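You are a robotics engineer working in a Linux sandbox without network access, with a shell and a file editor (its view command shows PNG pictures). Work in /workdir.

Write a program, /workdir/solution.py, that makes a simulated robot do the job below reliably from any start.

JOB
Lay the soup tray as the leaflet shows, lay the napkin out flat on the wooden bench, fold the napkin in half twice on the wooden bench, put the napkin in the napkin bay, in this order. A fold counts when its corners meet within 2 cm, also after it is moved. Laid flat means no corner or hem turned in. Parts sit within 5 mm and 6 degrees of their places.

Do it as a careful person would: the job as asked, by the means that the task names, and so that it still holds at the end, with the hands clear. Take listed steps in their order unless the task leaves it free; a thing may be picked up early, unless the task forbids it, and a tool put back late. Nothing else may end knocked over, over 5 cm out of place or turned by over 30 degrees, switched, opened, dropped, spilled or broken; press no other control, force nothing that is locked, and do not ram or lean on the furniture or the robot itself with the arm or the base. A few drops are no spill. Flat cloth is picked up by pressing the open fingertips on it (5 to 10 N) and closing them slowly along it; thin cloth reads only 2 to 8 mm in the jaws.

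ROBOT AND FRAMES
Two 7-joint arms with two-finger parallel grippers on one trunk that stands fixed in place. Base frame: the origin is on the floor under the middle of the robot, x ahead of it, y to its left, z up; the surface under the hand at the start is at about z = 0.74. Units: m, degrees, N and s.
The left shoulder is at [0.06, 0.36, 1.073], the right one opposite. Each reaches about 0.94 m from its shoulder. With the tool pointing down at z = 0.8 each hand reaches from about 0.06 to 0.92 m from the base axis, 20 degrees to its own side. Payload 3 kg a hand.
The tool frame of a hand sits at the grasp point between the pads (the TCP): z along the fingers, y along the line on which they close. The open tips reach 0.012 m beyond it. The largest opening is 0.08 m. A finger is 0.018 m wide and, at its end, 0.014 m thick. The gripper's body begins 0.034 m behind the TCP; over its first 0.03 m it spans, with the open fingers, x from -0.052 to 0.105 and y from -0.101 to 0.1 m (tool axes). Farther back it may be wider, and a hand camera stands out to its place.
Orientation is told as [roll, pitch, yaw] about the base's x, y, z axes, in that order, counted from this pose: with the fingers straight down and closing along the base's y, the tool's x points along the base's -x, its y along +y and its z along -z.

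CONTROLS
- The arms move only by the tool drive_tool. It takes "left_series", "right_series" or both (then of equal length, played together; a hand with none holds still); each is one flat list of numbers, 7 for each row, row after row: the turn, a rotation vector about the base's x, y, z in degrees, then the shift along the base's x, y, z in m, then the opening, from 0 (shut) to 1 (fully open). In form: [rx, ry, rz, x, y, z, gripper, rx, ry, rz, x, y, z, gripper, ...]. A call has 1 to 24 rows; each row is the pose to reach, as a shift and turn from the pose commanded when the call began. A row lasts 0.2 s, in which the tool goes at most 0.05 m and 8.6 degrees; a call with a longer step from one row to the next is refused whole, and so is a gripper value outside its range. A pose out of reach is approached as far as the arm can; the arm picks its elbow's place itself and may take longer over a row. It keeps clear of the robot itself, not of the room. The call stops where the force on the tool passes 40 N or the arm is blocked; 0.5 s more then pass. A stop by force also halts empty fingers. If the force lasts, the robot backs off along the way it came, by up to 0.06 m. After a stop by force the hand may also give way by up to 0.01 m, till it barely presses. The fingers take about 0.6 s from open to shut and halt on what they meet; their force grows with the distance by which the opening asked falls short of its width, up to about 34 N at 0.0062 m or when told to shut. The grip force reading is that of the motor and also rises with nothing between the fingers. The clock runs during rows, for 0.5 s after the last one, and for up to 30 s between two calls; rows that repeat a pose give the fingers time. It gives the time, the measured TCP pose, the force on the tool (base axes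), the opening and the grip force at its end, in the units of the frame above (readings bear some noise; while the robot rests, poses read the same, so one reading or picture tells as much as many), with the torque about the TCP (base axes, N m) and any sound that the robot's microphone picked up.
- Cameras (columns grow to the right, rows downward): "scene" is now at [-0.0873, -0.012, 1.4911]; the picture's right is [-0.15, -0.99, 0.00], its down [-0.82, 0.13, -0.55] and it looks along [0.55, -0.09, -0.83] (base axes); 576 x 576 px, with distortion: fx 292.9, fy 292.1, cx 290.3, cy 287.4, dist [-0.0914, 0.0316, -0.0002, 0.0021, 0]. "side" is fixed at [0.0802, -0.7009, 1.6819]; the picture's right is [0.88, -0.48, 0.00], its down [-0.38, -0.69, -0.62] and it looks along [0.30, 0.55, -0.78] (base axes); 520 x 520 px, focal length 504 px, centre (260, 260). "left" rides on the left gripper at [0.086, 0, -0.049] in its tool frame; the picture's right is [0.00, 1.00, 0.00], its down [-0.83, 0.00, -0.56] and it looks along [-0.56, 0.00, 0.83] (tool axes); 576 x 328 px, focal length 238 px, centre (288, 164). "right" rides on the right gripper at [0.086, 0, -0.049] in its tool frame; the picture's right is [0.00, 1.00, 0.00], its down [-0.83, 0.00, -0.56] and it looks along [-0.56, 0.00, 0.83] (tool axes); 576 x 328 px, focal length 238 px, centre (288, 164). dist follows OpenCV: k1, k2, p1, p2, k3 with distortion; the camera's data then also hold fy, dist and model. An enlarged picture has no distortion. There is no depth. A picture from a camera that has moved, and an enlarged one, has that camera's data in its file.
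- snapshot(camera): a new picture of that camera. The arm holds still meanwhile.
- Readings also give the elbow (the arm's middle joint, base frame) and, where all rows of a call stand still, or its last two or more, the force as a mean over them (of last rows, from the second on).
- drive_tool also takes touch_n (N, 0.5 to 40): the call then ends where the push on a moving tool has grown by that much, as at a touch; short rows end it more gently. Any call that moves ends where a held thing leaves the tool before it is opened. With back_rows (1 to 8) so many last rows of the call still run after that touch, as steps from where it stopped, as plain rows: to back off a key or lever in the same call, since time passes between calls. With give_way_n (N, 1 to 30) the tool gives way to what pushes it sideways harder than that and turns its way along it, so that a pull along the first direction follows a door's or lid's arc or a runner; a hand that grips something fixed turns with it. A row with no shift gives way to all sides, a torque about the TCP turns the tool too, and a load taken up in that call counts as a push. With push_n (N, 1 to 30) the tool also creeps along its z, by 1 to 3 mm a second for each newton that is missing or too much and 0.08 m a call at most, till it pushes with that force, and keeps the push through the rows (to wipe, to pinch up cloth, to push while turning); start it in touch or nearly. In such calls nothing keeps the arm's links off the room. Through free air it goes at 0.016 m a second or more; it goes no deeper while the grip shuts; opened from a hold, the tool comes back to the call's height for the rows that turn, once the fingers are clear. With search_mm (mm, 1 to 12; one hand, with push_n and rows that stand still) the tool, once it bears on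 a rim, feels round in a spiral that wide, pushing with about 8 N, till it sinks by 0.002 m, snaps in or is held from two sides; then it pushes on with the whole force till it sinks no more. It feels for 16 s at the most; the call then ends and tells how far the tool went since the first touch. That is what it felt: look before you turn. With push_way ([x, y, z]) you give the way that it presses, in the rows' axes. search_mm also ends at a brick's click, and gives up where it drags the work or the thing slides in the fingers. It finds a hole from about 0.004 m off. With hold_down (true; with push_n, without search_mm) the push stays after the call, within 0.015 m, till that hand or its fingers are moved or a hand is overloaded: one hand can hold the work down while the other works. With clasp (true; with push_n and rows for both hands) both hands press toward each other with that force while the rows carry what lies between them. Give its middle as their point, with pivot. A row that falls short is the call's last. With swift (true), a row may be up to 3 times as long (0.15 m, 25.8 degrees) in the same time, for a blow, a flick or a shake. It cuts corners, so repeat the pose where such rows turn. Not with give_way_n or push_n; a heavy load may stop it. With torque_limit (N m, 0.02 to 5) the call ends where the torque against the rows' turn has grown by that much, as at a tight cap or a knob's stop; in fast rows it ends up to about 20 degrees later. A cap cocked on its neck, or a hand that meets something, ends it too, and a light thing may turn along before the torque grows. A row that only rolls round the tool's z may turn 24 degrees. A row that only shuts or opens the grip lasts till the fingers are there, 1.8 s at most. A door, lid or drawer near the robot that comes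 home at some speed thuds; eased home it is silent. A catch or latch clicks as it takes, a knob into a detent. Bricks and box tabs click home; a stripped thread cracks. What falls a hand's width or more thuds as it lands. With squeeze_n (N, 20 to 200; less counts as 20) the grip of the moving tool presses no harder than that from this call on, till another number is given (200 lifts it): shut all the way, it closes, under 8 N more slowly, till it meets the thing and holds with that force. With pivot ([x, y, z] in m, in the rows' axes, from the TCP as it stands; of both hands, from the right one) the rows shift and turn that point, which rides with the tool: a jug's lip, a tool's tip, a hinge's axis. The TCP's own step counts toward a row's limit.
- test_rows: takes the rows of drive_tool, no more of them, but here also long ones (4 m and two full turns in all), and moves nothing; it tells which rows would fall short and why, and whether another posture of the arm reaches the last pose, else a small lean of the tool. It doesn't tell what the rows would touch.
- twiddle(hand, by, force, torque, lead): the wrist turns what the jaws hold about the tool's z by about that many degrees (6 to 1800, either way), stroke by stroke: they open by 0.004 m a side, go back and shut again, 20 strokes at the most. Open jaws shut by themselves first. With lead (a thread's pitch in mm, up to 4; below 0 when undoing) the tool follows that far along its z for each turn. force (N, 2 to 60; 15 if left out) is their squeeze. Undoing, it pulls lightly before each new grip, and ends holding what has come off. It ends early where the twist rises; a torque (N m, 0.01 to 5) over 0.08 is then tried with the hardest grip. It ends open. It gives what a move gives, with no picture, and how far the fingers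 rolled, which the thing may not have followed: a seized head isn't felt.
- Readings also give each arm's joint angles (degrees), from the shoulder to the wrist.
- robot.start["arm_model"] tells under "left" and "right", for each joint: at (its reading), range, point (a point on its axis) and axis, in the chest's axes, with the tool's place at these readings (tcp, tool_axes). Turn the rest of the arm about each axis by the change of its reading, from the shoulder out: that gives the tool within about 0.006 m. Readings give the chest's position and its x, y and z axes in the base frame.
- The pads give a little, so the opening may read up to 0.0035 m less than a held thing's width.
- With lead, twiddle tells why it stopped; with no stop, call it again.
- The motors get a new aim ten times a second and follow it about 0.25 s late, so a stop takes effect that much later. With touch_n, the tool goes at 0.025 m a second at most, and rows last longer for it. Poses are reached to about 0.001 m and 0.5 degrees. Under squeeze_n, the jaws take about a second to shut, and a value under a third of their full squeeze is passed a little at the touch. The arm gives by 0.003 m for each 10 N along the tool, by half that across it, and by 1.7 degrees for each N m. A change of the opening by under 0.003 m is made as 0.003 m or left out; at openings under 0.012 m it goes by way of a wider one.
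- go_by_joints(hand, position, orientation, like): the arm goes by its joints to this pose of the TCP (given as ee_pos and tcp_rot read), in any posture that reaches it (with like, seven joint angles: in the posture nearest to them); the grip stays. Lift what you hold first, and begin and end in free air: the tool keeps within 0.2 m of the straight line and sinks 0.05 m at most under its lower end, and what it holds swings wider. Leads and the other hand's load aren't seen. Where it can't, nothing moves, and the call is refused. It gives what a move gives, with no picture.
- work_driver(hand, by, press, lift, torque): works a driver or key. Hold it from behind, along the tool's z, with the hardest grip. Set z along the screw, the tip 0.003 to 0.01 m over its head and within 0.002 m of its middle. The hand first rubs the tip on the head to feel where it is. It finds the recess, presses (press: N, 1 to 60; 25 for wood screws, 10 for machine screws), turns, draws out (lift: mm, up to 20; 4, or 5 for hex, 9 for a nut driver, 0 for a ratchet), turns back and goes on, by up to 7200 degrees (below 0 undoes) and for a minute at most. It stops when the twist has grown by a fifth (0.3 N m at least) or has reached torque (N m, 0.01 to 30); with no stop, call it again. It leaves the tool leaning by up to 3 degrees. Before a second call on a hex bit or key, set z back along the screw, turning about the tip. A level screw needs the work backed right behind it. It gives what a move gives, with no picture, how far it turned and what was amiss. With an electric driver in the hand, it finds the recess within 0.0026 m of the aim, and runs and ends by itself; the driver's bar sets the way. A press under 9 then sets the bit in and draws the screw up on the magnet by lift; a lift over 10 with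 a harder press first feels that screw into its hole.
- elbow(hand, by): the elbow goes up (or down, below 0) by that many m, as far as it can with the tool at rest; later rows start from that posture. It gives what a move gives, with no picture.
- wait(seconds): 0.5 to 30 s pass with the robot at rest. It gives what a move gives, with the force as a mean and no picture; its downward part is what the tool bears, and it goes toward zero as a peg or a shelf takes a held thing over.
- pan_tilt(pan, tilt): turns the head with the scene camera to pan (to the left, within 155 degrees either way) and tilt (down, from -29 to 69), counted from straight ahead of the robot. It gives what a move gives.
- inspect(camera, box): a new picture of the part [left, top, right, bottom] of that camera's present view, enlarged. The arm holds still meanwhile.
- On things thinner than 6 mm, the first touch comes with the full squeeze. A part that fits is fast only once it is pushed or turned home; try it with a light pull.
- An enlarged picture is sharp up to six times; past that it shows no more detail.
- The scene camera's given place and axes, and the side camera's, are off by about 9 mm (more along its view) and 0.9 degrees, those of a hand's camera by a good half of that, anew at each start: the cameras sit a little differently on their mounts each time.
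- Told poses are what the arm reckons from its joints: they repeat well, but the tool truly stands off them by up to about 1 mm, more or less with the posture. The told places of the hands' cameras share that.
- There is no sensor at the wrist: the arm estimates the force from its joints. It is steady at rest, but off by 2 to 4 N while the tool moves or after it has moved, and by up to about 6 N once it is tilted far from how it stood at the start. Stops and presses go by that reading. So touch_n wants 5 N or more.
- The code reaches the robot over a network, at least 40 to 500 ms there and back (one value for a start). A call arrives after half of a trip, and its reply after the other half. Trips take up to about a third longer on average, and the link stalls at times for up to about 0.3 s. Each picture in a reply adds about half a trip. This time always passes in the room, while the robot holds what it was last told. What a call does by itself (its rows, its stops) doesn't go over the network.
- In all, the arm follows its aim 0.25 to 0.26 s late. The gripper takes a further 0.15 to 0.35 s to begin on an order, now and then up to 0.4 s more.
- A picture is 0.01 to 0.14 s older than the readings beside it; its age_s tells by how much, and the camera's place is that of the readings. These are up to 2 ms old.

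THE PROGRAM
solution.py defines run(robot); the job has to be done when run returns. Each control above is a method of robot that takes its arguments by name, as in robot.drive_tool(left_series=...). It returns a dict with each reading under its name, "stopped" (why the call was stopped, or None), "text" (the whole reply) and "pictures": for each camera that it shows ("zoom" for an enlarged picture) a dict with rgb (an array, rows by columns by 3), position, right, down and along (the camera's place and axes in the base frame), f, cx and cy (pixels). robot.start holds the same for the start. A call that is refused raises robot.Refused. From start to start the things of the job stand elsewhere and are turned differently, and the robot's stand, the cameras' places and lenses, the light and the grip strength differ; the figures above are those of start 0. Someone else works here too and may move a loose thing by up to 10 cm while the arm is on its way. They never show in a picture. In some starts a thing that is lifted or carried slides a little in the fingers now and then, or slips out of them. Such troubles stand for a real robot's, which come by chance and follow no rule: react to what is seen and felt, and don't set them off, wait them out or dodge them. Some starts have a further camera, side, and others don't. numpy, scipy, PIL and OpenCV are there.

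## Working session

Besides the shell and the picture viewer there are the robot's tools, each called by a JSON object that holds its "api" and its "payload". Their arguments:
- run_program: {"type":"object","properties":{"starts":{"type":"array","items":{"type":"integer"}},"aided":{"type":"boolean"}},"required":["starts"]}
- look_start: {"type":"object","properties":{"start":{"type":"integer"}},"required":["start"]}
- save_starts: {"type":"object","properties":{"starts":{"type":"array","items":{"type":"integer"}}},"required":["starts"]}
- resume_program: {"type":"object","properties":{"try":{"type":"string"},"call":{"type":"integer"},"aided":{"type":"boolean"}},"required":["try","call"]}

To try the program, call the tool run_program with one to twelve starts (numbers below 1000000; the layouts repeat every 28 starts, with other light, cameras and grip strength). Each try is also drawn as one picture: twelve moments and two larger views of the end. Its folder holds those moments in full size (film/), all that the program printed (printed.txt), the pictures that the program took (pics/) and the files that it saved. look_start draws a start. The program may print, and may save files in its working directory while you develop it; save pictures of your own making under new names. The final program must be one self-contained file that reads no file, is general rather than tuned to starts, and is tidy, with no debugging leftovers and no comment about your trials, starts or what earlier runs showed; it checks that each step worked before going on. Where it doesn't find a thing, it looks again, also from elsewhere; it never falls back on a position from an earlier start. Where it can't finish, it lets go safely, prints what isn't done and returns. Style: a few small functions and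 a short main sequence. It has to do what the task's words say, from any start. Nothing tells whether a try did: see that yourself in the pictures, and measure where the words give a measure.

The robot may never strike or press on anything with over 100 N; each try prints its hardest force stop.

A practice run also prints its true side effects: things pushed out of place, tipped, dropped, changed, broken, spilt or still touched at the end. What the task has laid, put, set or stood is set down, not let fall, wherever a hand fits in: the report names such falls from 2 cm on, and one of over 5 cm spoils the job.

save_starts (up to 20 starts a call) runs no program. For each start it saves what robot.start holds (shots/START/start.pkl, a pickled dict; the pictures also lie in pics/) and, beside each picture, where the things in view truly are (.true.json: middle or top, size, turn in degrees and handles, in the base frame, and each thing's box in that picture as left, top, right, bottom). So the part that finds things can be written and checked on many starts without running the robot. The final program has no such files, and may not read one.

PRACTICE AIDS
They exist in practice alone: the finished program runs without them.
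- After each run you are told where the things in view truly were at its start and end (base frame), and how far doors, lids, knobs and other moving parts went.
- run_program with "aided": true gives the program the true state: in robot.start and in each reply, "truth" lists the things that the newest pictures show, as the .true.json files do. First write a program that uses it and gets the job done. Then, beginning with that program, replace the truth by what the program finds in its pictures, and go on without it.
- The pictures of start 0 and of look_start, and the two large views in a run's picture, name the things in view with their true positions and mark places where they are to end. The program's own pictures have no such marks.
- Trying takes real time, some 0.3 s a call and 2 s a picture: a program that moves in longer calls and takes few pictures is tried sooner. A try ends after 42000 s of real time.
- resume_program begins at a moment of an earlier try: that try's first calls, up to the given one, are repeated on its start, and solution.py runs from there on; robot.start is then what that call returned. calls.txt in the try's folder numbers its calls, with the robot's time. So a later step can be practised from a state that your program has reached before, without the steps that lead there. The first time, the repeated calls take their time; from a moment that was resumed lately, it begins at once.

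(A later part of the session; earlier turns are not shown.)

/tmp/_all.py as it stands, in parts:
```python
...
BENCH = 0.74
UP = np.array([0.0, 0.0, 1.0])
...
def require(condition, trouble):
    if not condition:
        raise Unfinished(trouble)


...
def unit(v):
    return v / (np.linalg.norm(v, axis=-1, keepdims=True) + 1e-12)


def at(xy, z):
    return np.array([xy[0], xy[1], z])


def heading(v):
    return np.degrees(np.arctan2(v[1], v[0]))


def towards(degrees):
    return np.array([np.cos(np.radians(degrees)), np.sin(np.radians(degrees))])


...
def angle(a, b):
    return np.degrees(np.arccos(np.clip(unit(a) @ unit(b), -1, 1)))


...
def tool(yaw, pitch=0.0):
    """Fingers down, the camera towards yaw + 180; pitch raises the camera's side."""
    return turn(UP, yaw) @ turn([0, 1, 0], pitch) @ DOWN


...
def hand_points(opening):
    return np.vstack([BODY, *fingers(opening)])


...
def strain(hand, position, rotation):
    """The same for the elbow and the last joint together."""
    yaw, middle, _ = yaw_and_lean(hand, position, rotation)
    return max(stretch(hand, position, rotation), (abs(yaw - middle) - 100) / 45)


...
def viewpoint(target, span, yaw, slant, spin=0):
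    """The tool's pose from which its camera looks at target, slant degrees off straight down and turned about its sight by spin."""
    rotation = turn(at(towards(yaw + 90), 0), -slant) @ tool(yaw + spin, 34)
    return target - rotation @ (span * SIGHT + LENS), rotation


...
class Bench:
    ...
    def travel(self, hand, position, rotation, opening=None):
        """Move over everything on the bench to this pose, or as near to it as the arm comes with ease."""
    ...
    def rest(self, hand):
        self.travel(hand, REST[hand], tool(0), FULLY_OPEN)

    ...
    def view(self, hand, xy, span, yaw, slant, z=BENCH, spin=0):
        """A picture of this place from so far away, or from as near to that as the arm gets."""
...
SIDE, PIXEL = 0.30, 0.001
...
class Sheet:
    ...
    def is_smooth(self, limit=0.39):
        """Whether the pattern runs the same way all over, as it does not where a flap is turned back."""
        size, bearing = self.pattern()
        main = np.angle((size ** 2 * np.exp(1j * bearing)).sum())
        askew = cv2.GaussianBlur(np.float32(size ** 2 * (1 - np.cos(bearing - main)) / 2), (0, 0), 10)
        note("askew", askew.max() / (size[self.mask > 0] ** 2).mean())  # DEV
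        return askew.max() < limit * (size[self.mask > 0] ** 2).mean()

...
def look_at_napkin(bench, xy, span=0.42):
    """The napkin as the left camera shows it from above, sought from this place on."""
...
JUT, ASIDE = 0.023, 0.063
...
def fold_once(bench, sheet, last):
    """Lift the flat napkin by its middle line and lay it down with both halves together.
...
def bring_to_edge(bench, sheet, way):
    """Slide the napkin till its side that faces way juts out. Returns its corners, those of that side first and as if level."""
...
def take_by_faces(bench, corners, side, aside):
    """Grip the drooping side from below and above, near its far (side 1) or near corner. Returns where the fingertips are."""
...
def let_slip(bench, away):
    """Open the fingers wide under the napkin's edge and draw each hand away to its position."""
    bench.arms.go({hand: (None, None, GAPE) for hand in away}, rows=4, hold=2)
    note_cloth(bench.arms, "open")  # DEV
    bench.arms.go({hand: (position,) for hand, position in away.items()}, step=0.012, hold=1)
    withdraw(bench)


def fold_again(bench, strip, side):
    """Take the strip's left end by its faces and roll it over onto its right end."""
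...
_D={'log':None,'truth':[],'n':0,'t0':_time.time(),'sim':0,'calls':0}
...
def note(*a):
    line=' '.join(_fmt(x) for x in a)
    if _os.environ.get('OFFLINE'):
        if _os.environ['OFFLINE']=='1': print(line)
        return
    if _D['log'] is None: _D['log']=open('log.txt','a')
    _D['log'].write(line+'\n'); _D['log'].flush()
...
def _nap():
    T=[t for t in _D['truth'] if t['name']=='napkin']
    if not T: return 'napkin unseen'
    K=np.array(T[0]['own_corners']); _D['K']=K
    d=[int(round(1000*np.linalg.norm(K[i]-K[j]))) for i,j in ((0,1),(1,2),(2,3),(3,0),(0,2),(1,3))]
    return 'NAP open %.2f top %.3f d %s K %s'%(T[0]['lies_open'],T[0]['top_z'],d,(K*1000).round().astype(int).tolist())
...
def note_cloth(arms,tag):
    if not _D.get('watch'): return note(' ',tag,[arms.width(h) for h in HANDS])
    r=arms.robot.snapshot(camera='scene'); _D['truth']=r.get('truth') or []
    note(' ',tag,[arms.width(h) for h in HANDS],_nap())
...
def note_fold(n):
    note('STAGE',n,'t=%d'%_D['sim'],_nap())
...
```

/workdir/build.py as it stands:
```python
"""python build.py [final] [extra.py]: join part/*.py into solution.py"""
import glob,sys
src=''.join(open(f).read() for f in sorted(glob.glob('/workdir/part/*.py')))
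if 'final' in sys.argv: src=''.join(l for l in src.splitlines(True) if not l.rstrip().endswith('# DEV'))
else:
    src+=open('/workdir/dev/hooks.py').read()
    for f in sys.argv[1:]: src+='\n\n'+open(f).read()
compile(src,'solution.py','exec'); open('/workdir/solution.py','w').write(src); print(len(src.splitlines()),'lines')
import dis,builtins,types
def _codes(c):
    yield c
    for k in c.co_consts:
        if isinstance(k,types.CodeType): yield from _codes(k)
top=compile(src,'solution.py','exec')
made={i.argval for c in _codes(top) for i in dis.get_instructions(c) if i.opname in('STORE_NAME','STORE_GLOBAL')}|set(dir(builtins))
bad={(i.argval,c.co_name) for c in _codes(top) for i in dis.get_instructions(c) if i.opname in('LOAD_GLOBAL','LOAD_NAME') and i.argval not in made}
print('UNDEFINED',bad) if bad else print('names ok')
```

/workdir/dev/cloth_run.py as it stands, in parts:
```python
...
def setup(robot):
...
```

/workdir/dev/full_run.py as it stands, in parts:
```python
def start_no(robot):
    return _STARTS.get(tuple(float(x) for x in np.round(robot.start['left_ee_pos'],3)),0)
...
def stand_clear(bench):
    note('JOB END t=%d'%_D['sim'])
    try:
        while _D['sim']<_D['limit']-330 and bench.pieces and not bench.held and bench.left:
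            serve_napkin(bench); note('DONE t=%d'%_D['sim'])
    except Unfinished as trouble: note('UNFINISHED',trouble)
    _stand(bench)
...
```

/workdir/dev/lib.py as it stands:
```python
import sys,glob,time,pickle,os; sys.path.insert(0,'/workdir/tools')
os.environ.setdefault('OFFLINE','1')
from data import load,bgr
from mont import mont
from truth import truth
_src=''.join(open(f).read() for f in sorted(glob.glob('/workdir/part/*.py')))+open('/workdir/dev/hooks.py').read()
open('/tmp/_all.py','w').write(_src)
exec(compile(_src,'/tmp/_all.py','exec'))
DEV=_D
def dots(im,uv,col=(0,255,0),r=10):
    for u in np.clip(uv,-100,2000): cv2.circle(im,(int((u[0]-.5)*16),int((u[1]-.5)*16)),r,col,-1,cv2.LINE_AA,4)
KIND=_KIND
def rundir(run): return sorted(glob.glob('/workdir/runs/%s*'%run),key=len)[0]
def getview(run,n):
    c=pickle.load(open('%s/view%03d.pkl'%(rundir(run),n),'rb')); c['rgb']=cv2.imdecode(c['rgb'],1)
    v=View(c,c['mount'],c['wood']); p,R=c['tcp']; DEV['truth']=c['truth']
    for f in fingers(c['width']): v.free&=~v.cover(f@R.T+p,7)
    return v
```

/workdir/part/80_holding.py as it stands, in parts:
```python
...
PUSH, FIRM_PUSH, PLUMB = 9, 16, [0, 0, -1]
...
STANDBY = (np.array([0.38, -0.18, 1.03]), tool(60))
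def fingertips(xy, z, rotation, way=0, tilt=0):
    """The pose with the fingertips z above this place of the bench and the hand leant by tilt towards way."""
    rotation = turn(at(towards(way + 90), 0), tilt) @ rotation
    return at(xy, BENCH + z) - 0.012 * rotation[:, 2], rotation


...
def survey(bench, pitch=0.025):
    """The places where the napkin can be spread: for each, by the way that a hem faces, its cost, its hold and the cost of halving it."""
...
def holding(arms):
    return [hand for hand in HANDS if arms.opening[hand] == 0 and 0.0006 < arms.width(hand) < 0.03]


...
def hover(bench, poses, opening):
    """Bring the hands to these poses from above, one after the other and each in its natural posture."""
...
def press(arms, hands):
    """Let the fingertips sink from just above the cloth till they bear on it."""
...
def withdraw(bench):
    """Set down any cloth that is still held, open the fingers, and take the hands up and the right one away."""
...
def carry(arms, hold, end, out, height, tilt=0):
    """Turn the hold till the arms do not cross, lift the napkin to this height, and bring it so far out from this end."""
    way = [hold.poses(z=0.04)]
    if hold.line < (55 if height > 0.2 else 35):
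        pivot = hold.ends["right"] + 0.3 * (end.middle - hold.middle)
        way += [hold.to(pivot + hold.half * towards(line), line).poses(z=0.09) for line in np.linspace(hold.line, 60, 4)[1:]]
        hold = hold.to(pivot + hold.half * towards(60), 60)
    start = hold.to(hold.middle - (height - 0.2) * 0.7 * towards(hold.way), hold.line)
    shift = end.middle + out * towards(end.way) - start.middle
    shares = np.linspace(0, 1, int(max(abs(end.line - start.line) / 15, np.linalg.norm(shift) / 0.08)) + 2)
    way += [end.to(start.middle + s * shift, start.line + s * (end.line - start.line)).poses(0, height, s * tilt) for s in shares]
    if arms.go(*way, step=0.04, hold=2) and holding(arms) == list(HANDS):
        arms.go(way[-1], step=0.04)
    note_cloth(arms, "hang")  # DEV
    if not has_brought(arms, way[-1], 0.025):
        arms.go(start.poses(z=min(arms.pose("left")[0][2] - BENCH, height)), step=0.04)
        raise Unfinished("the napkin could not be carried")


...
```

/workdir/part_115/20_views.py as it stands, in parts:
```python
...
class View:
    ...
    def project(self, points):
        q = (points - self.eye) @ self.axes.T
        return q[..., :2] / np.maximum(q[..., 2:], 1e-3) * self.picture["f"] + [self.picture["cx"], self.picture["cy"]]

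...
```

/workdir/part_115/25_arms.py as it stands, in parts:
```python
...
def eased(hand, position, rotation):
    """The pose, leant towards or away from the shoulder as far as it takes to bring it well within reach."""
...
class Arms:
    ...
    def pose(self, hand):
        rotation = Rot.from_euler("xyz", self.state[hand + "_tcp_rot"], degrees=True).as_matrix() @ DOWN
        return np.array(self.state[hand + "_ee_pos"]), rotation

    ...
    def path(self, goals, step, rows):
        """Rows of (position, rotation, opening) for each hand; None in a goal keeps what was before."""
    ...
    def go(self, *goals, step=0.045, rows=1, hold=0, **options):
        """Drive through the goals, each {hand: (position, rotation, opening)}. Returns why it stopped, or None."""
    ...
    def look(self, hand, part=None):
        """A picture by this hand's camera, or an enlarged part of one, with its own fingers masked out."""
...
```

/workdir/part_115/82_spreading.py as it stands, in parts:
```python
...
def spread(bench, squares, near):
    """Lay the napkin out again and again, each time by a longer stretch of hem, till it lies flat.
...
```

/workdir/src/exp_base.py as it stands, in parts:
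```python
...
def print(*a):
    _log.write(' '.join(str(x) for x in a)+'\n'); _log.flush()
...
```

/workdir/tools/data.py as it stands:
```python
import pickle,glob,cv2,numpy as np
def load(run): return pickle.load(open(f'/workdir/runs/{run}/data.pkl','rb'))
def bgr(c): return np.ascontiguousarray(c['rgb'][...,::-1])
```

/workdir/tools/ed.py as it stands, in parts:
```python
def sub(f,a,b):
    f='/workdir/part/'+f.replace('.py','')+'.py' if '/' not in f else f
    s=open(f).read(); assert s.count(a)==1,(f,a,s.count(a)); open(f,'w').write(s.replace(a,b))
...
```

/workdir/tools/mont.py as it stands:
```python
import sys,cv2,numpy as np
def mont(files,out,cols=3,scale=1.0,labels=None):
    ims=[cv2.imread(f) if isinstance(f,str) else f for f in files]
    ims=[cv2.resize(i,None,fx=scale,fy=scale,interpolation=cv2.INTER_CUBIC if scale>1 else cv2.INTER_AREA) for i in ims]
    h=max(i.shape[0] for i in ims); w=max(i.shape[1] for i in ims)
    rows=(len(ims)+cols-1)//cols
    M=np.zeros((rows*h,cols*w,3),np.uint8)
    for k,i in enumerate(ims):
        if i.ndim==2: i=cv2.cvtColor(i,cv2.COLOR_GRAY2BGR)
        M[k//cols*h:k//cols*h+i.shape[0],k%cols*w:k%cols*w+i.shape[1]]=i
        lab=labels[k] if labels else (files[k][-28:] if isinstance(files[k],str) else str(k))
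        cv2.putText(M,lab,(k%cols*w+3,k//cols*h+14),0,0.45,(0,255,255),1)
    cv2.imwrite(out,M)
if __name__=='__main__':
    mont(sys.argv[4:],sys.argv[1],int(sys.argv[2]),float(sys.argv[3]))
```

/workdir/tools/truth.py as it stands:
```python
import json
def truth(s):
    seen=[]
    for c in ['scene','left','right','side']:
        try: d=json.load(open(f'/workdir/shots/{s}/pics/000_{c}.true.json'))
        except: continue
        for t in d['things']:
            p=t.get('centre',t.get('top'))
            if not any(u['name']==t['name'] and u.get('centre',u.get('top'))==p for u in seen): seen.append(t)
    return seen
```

```bash
cd /workdir && python - <<'E'
import sys; sys.path.insert(0,'/workdir/tools')
from ed import sub
sub('85_folding','''    way, end = heading(back), 2 * (corners.mean(0) - start) @ back - 0.005
    arc = [fingertips(start + run * back, z, tool(way + 90), way, tilt) for run, z, tilt in (
''','''    way, end = heading(back), 2 * (corners.mean(0) - start) @ back - SHORTFALL
    course = back + side * DRIFT / end * unit(corners[0] - corners[1])
    arc = [fingertips(start + run * course, z, tool(way + 90), way, tilt) for run, z, tilt in (
''')
sub('85_folding','''JUT, ASIDE = 0.023, 0.063
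''','''JUT, ASIDE = 0.023, 0.063
# The upper half of the second fold creeps on and away from the open edge when it is let go and carried; the aim allows for that.
SHORTFALL, DRIFT = 0.007, 0.004
''')
E
cat > dev/bay_lab.py <<'E'
exec_setup=True
_examine=examine
def examine(bench,sheet,lenience):
    _nap(); K=_D.get('K')
    if K is not None and min(np.linalg.norm(K[i]-K[i-1]) for i in range(4))>0.292 and K[:,2].max()<BENCH+0.008 and sheet.share>0.97 and sheet.is_smooth(): return sheet,[],True
    return _examine(bench,sheet,max(lenience,0.3))
def zoom_at(bench,c,span,yaw,slant,tag):
    with contextlib.suppress(Unfinished):
        v=bench.view('left',c,span,yaw,slant); p=v.project(np.array([at(c+0.06*towards(a),BENCH+.005) for a in range(0,360,45)]))
        bench.arms.look('left',[int(x) for x in np.clip([p.min(0),p.max(0)],0,(576,328)).ravel()]); note('LABZOOM',tag,_D['n'],_nap())
def pat(bench,xy,firm):
    arms=bench.arms
    hover(bench,{'left':fingertips(xy,0.022,tool(0))},0.0)
    press(arms,['left'])
    if firm: arms.go({'left':()},rows=6,push_n=firm,push_way=PLUMB)
    arms.go({'left':(arms.pose('left')[0]+0.03*UP,)},step=0.01,hold=2)
def study(bench,sheet,tag,k):
    _nap(); K=_D['K']; corners=sheet.corners(90); c=corners[np.linalg.norm(corners-np.median(K,0)[:2],axis=1).argmin()]; out=unit(c-corners.mean(0))
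    note('LAB',tag,'wide',_D['n'],'corner',c,'mid',corners.mean(0),_nap())
    zoom_at(bench,c,0.2,0,0,'plumb')
    zoom_at(bench,c,0.2,-90 if out[1]>0 else 90,38,'oblique')
    pat(bench,c-(0.03,0.018)[k%2]*out,0); note_cloth(bench.arms,'LAB pat%d'%(k%2))
    pat(bench,c-(0.018,0.03)[k%2]*out,15); note_cloth(bench.arms,'LAB firm%d'%(k%2))
    withdraw(bench)
    return look_at_napkin(bench,sheet.middle,0.26)
def transfer(bench,quarter,side,facing,aside,lifting):
    arms,corners=bench.arms,bring_to_edge(bench,quarter,facing); note('LAB edge',_nap())
    start=take_by_faces(bench,corners,side,aside)
    way=heading((corners[:2]-corners[:1:-1]).sum(0)); hang=(start-corners[2:].mean(0))@towards(way); off=(start-corners.mean(0))@towards(way-90)
    centre=np.array([corners.mean(0)[0],bench.left-0.125])
    end=centre+(hang-SIDE/4-0.01)*towards(90)+0.75*off*towards(0)
    steps=[(-hang-0.008,0.27),(-hang-0.008,hang+0.02),(-hang,hang-0.002),(-hang/2+0.012,hang/2+0.022),(0,0.045),(0.045,0.055)]
    poses=[fingertips(end+run*towards(90),z,tool(0),90,40) for run,z in steps]
    lift=[fingertips(start-back*towards(way),z,tool(way-90),way,tilt) for back,z,tilt in (((0.005,0.03,50),(0.08,0.12,15),(0.12,0.27,0)),((0.005,0.03,55),(0.07,0.12,45),(0.11,0.22,40)))[lifting]]
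    arms.go(*({'left':pose} for pose in lift),step=0.025)
    arms.go({'left':eased('left',*poses[0])})
    stopped=arms.go({'left':poses[1]},step=0.035,hold=3) or arms.go(*({'left':pose} for pose in poses[2:-1]),step=0.015,hold=1)
    note_cloth(arms,'LAB landed')
    require(not stopped and holding(arms)==['left'],'the napkin could not be carried')
    let_slip(bench,{'left':poses[-1][0]})
    return look_at_napkin(bench,centre,0.26)
def run(robot):
    s=start_no(robot); note('start',s,_os.getcwd())
    _D['limit']=960; _D['snaps']=(); END=1130
    bench=setup(robot); k=_LAB.index(s) if s in _LAB else s
    squares,near=survey(bench),(0.8,bench.left-0.2); bench.travel('right',*STANDBY)
    try:
      while _D['sim']<_D['limit']:
        sheet,last=spread(bench,squares,near); note_fold(0)
        try:
            strip,way=fold_once(bench,sheet,last); side=np.sign(towards(way)[0]); bench.rest('right')
            quarter=study(bench,fold_again(bench,strip,side),'fold2 side %d'%side,k); facing=90-90*side
            while _D['sim']<END:
                k+=1; aside,lifting=(0.028,0.045,0.065)[k%3],k%2
                quarter=transfer(bench,quarter,side,facing,aside,lifting); facing=90
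                quarter=study(bench,quarter,'transfer side %d aside %.3f lift %d'%(side,aside,lifting),k//2)
                K=_D['K']; require(max(np.linalg.norm(a-b) for a,b in itertools.combinations(K,2))<0.04,'come apart')
        except Unfinished as trouble:
            note('TROUBLE',trouble); withdraw(bench); near=sheet.middle
    except Unfinished as trouble: note('UNFINISHED',trouble)
    except Exception:
        import traceback; note('CRASH',traceback.format_exc())
    raise SystemError('practice only')
_LAB=[114,119,116,113,118,92,100,104,103,87,94,61]
E
grep -n "def viewpoint" -A12 part/25_arms.py part/20_views.py; grep -n "def withdraw" -A16 part/80_holding.py; grep -n "def examine" -A28 part/82_spreading.py; for r in 103 112 113; do for d in runs/${r}_start*; do echo -n "${d#runs/}:$(grep -m1 'STAGE 0' $d/log.txt | awk '{print $3}') "; done; done; echo; for d in runs/115_*; do echo -n "${d#runs/} "; grep -h -m2 -E "lay the tray|lies flat" $d/printed.txt | tr '\n' ' '; echo; done
```

```text
part/25_arms.py:73:def viewpoint(target, span, yaw, slant, spin=0):
part/25_arms.py-74-    """The tool's pose from which its camera looks at target, slant degrees off straight down and turned about its sight by spin."""
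part/25_arms.py-75-    rotation = turn(at(towards(yaw + 90), 0), -slant) @ tool(yaw + spin, 34)
part/25_arms.py-76-    return target - rotation @ (span * SIGHT + LENS), rotation
part/25_arms.py-77-
part/25_arms.py-78-
part/25_arms.py-79-def as_rows(origin, way):
part/25_arms.py-80-    """The numbers for drive_tool that lead from the origin's pose through these (position, rotation, opening)."""
part/25_arms.py-81-    return [float(value) for position, rotation, opening in way for value in (
part/25_arms.py-82-        *Rot.from_matrix(rotation @ origin[1].T).as_rotvec(degrees=True), *(position - origin[0]), np.clip(opening / FULLY_OPEN, 0, 1))]
part/25_arms.py-83-
part/25_arms.py-84-
part/25_arms.py-85-class Arms:
223:def withdraw(bench):
224-    """Set down any cloth that is still held, open the fingers, and take the hands up and the right one away."""
225-    arms = bench.arms
226-    if holding(arms) and lower_cloth(bench, holding(arms)) and holding(arms) == list(HANDS):
227-        arms.go({"right": (None, None, 0.03)}, rows=3)
228-        bench.travel("right", *STANDBY)
229-        lower_cloth(bench, ["left"])
230-    if holding(arms):
231-        arms.go({hand: (None, None, 0.03) for hand in holding(arms)}, rows=3)
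232-    for _ in range(4):
233-        low = {hand: arms.pose(hand) for hand in HANDS if arms.pose(hand)[0][2] < BENCH + 0.12}
234-        lift = [{hand: (at(position, BENCH + heights[hand]) - 0.02 * rotation[:, 2],) for hand, (position, rotation) in low.items()}
235-                for heights in ({"left": 0.08, "right": 0.08}, {"left": 0.17, "right": 0.11})]
236-        if not low or not arms.go(*lift, rows=2) or arms.pose("right")[0][1] < 0.15:
237-            break
238-        part_arms(arms)
239-    if arms.pose("right")[0][1] > STANDBY[0][1] + 0.02:
80:def examine(bench, sheet, lenience):
81-    """Mend the nearly flat napkin's corners. Returns the napkin, the corners that stay turned in, and whether it is fit to be folded."""
82-    corners = sheet.corners(90)
83-    tips = [mend_corner(bench, xy, unit(xy - corners.mean(0)), 0.007 + lenience / 200) for xy in corners]
84-    sheet, ears = look_at_napkin(bench, sheet.middle), [xy for xy, tip in zip(corners, tips) if tip is None]
85-    if ears or sheet.share < 0.95:
86-        return sheet, ears, False
87-    slack = max(SIDE - sides_of(tips).min(), SIDE * 2 ** 0.5 - min(map(distance, tips[:2], tips[2:])))
88-    note("slack", slack, sides_of(tips), lenience)  # DEV
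89-    is_in_reach = min(hold_effort(bench.relief(), hold) for hold in creases(sheet.corners(90))) < 14
90-    return sheet, ears, is_in_reach and flaws(sheet) < 1 + lenience and slack < 0.0062 + lenience / 80
91-
92-
93-def snug(sheet, hold):
94-    """The hold, moved across its line till each hand is at the edge of the cloth."""
95-    depths, inward = np.arange(-0.012, 0.03, 0.001), -towards(hold.way)
96-    left, right = (xy + depths[sheet.sample(sheet.mask, xy + depths[:, None] * inward).argmax()] * inward for xy in hold.ends.values())
97-    return Hold((left + right) / 2, hold.line + (heading(left - right) - hold.line + 180) % 360 - 180, hold.side, distance(left, right) / 2)
98-
99-
100-def choose_hold(bench, sheet, ease, failed, lays, ears):
101-    """The best hold on one hem: wide, at corners, and rather not on the hem that these last lays were made by or at a dog-ear.
102-
103-    Returns it and the ways, counted from its line, that the corners in it face; or None.
104-    """
105-    relief, points, count = bench.relief(), sheet.outline.copy(), len(sheet.outline)
106-    is_tip = np.zeros(count, bool)
107-    for k, point in sheet.tips().items():
108-        points[np.arange(k - 2, k + 3) % count], is_tip[np.arange(k - 2, k + 3) % count] = point, True
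103_start25:t=820 103_start32:t=291 103_start33:t=320 103_start35:t=666 103_start39: 103_start40:t=342 103_start41:t=424 103_start44:t=911 103_start46:t=1078 103_start48:t=618 103_start49:t=271 103_start50: 112_start58: 112_start61:t=722 112_start63:t=846 112_start65:t=1301 112_start67:t=305 112_start69: 112_start70:t=860 112_start74:t=683 112_start77:t=318 112_start78:t=515 112_start80:t=708 112_start82:t=1298 113_start100:t=972 113_start101:t=826 113_start103:t=999 113_start104:t=927 113_start85:t=841 113_start87:t=820 113_start88:t=1857 113_start90:t=916 113_start92:t=865 113_start94:t=718 113_start95: 113_start96:t=1350 
115_start112 422 s: Done: lay the tray. 1484 s: The napkin lies flat. 
115_start113 403 s: Done: lay the tray. 1025 s: The napkin lies flat. 
115_start114 453 s: Done: lay the tray. 652 s: The napkin lies flat. 
115_start115 354 s: Done: lay the tray. 1711 s: The napkin lies flat. 
115_start116 311 s: Done: lay the tray. 901 s: The napkin lies flat. 
115_start117 455 s: Done: lay the tray. 2875 s: The napkin lies flat. 
115_start118 441 s: Done: lay the tray. 1116 s: The napkin lies flat. 
115_start119 314 s: Done: lay the tray. 628 s: The napkin lies flat. 
115_start120 322 s: Done: lay the tray. 1675 s: The napkin lies flat. 
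115_start121 324 s: Done: lay the tray. 1384 s: The napkin lies flat. 
115_start122 382 s: Done: lay the tray. 1918 s: The napkin lies flat. 
115_start123 398 s: Done: lay the tray. 1233 s: The napkin lies flat. 
```

```bash
cd /workdir && python - <<'E'
s=open('dev/bay_lab.py').read()
s=s.replace("exec_setup=True\n","")
s=s.replace("v=bench.view('left',c,span,yaw,slant);","v=bench.view('left',c,span,yaw,slant,spin=-yaw);")
s=s.replace("zoom_at(bench,c,0.2,-90 if out[1]>0 else 90,38,'oblique')","zoom_at(bench,c,0.25,heading(-out),36,'oblique')")
s=s.replace("_LAB=[114,119,116,113,118,92,100,104,103,87,94,61]","_LAB=[32,33,40,41,49,67,77,78,114,119,48,116]")
s=s.replace("_D['limit']=960; _D['snaps']=(); END=1130","_D['limit']=860; _D['snaps']=(); END=1000")
open('dev/bay_lab.py','w').write(s)
E
sed -n 20,72p part/25_arms.py; python build.py dev/cloth_run.py dev/bay_lab.py
```

```text
def fingers(opening):
    return [(FINGER + [0, opening / 2, 0]) * [1, side, 1] for side in (-1, 1)]


def hand_points(opening):
    return np.vstack([BODY, *fingers(opening)])


def wrist_points(hand, position, rotation):
    """The underside of the wrist's housing, which stands out to the side of the forearm."""
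    wrist = position - 0.207 * rotation[:, 2]
    across = unit(np.cross(UP, wrist - SHOULDER[hand]))
    return wrist + box((0.05, -0.13, 0.06), (0.19, 0.13, 0.06), 0.03) @ np.array([np.cross(across, rotation[:, 2]), across, -UP])


def yaw_and_lean(hand, position, rotation):
    """The tool's yaw, taken within the range of the arm's last joint, that range's middle, and the tool's lean."""
    lean = swing(-UP, rotation[:, 2])
    middle = heading(position - 0.2 * rotation[:, 2] - SHOULDER[hand]) + (45 if hand == "right" else -45)
    yaw = middle + (heading(-(lean.T @ rotation)[:, 0]) - middle + 180) % 360 - 180
    return yaw, middle, Rot.from_matrix(lean).as_rotvec()


def stretch(hand, position, rotation):
    """How near the elbow is to fully bent or fully straight: 0 is easy, from 1 on the pose is out of reach."""
    wrist = position - 0.207 * rotation[:, 2] - SHOULDER[hand]
    along = wrist @ rotation[:, 2]
    span = np.hypot(along, np.linalg.norm(wrist - along * rotation[:, 2]) - 0.088)
    return max(0, (0.29 - span) / 0.06, (span - 0.64) / 0.065)


def strain(hand, position, rotation):
    """The same for the elbow and the last joint together."""
    yaw, middle, _ = yaw_and_lean(hand, position, rotation)
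    return max(stretch(hand, position, rotation), (abs(yaw - middle) - 100) / 45)


def eased(hand, position, rotation):
    """The pose, leant towards or away from the shoulder as far as it takes to bring it well within reach."""
    across = np.cross(UP, position - SHOULDER[hand])
    for lean in sorted(range(-40, 41, 2), key=abs):
        if stretch(hand, position, turn(across, lean) @ rotation) < 0.75:
            return position, turn(across, lean) @ rotation
    return position, rotation


def between(hand, start, end, shares):
    """Poses on the way from start to end, turning the way round that the last joint allows."""
    (yaw0, _, lean0), (yaw1, _, lean1) = yaw_and_lean(hand, *start[:2]), yaw_and_lean(hand, *end[:2])
    return [(start[0] + s * (end[0] - start[0]),
             Rot.from_rotvec(lean0 + s * (lean1 - lean0)).as_matrix() @ tool(yaw0 + s * (yaw1 - yaw0))) for s in shares]


2413 lines
names ok
```

```bash
cd /workdir && cat > dev/t91.py <<'E'
exec(open('/workdir/dev/lib.py').read())
for c in ((0.62,0.58),(0.47,0.5),(0.62,0.25),(0.5,0.3)):
  for yaw in (45,135,-45,-135):
    p,R=viewpoint(at(c,BENCH),0.25,yaw,36,-yaw); pts=hand_points(0.08)@R.T+p
    print(c,yaw,p.round(2),'low %.3f strain %.2f'%(pts[:,2].min()-BENCH,strain('left',p,R)),'lean %.0f'%angle(-UP,R[:,2]))
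E
python dev/t91.py
```

```text
(0.62, 0.58) 45 [0.59 0.51 0.89] low 0.114 strain 0.00 lean 25
(0.62, 0.58) 135 [0.73 0.52 0.85] low 0.068 strain 2.48 lean 64
(0.62, 0.58) -45 [0.59 0.65 0.89] low 0.114 strain 0.00 lean 25
(0.62, 0.58) -135 [0.73 0.64 0.85] low 0.068 strain 3.58 lean 64
(0.47, 0.5) 45 [0.44 0.43 0.89] low 0.114 strain 0.00 lean 25
(0.47, 0.5) 135 [0.58 0.44 0.85] low 0.068 strain 0.15 lean 64
(0.47, 0.5) -45 [0.44 0.57 0.89] low 0.114 strain 0.00 lean 25
(0.47, 0.5) -135 [0.58 0.56 0.85] low 0.068 strain 0.99 lean 64
(0.62, 0.25) 45 [0.59 0.18 0.89] low 0.114 strain 0.00 lean 25
(0.62, 0.25) 135 [0.73 0.19 0.85] low 0.068 strain 3.03 lean 64
(0.62, 0.25) -45 [0.59 0.32 0.89] low 0.114 strain 0.00 lean 25
(0.62, 0.25) -135 [0.73 0.31 0.85] low 0.068 strain 2.47 lean 64
(0.5, 0.3) 45 [0.47 0.23 0.89] low 0.114 strain 0.00 lean 25
(0.5, 0.3) 135 [0.61 0.24 0.85] low 0.068 strain 1.05 lean 64
(0.5, 0.3) -45 [0.47 0.37 0.89] low 0.114 strain 0.00 lean 25
(0.5, 0.3) -135 [0.61 0.36 0.85] low 0.068 strain 0.70 lean 64
```

```bash
cd /workdir && sed -i "s/zoom_at(bench,c,0.25,heading(-out),36,'oblique')/zoom_at(bench,c,0.25,float(np.clip((heading(-out)+180)%360-180,-80,80)),33,'oblique')/" dev/bay_lab.py && python build.py dev/cloth_run.py dev/bay_lab.py
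```

```text
2413 lines
names ok
```

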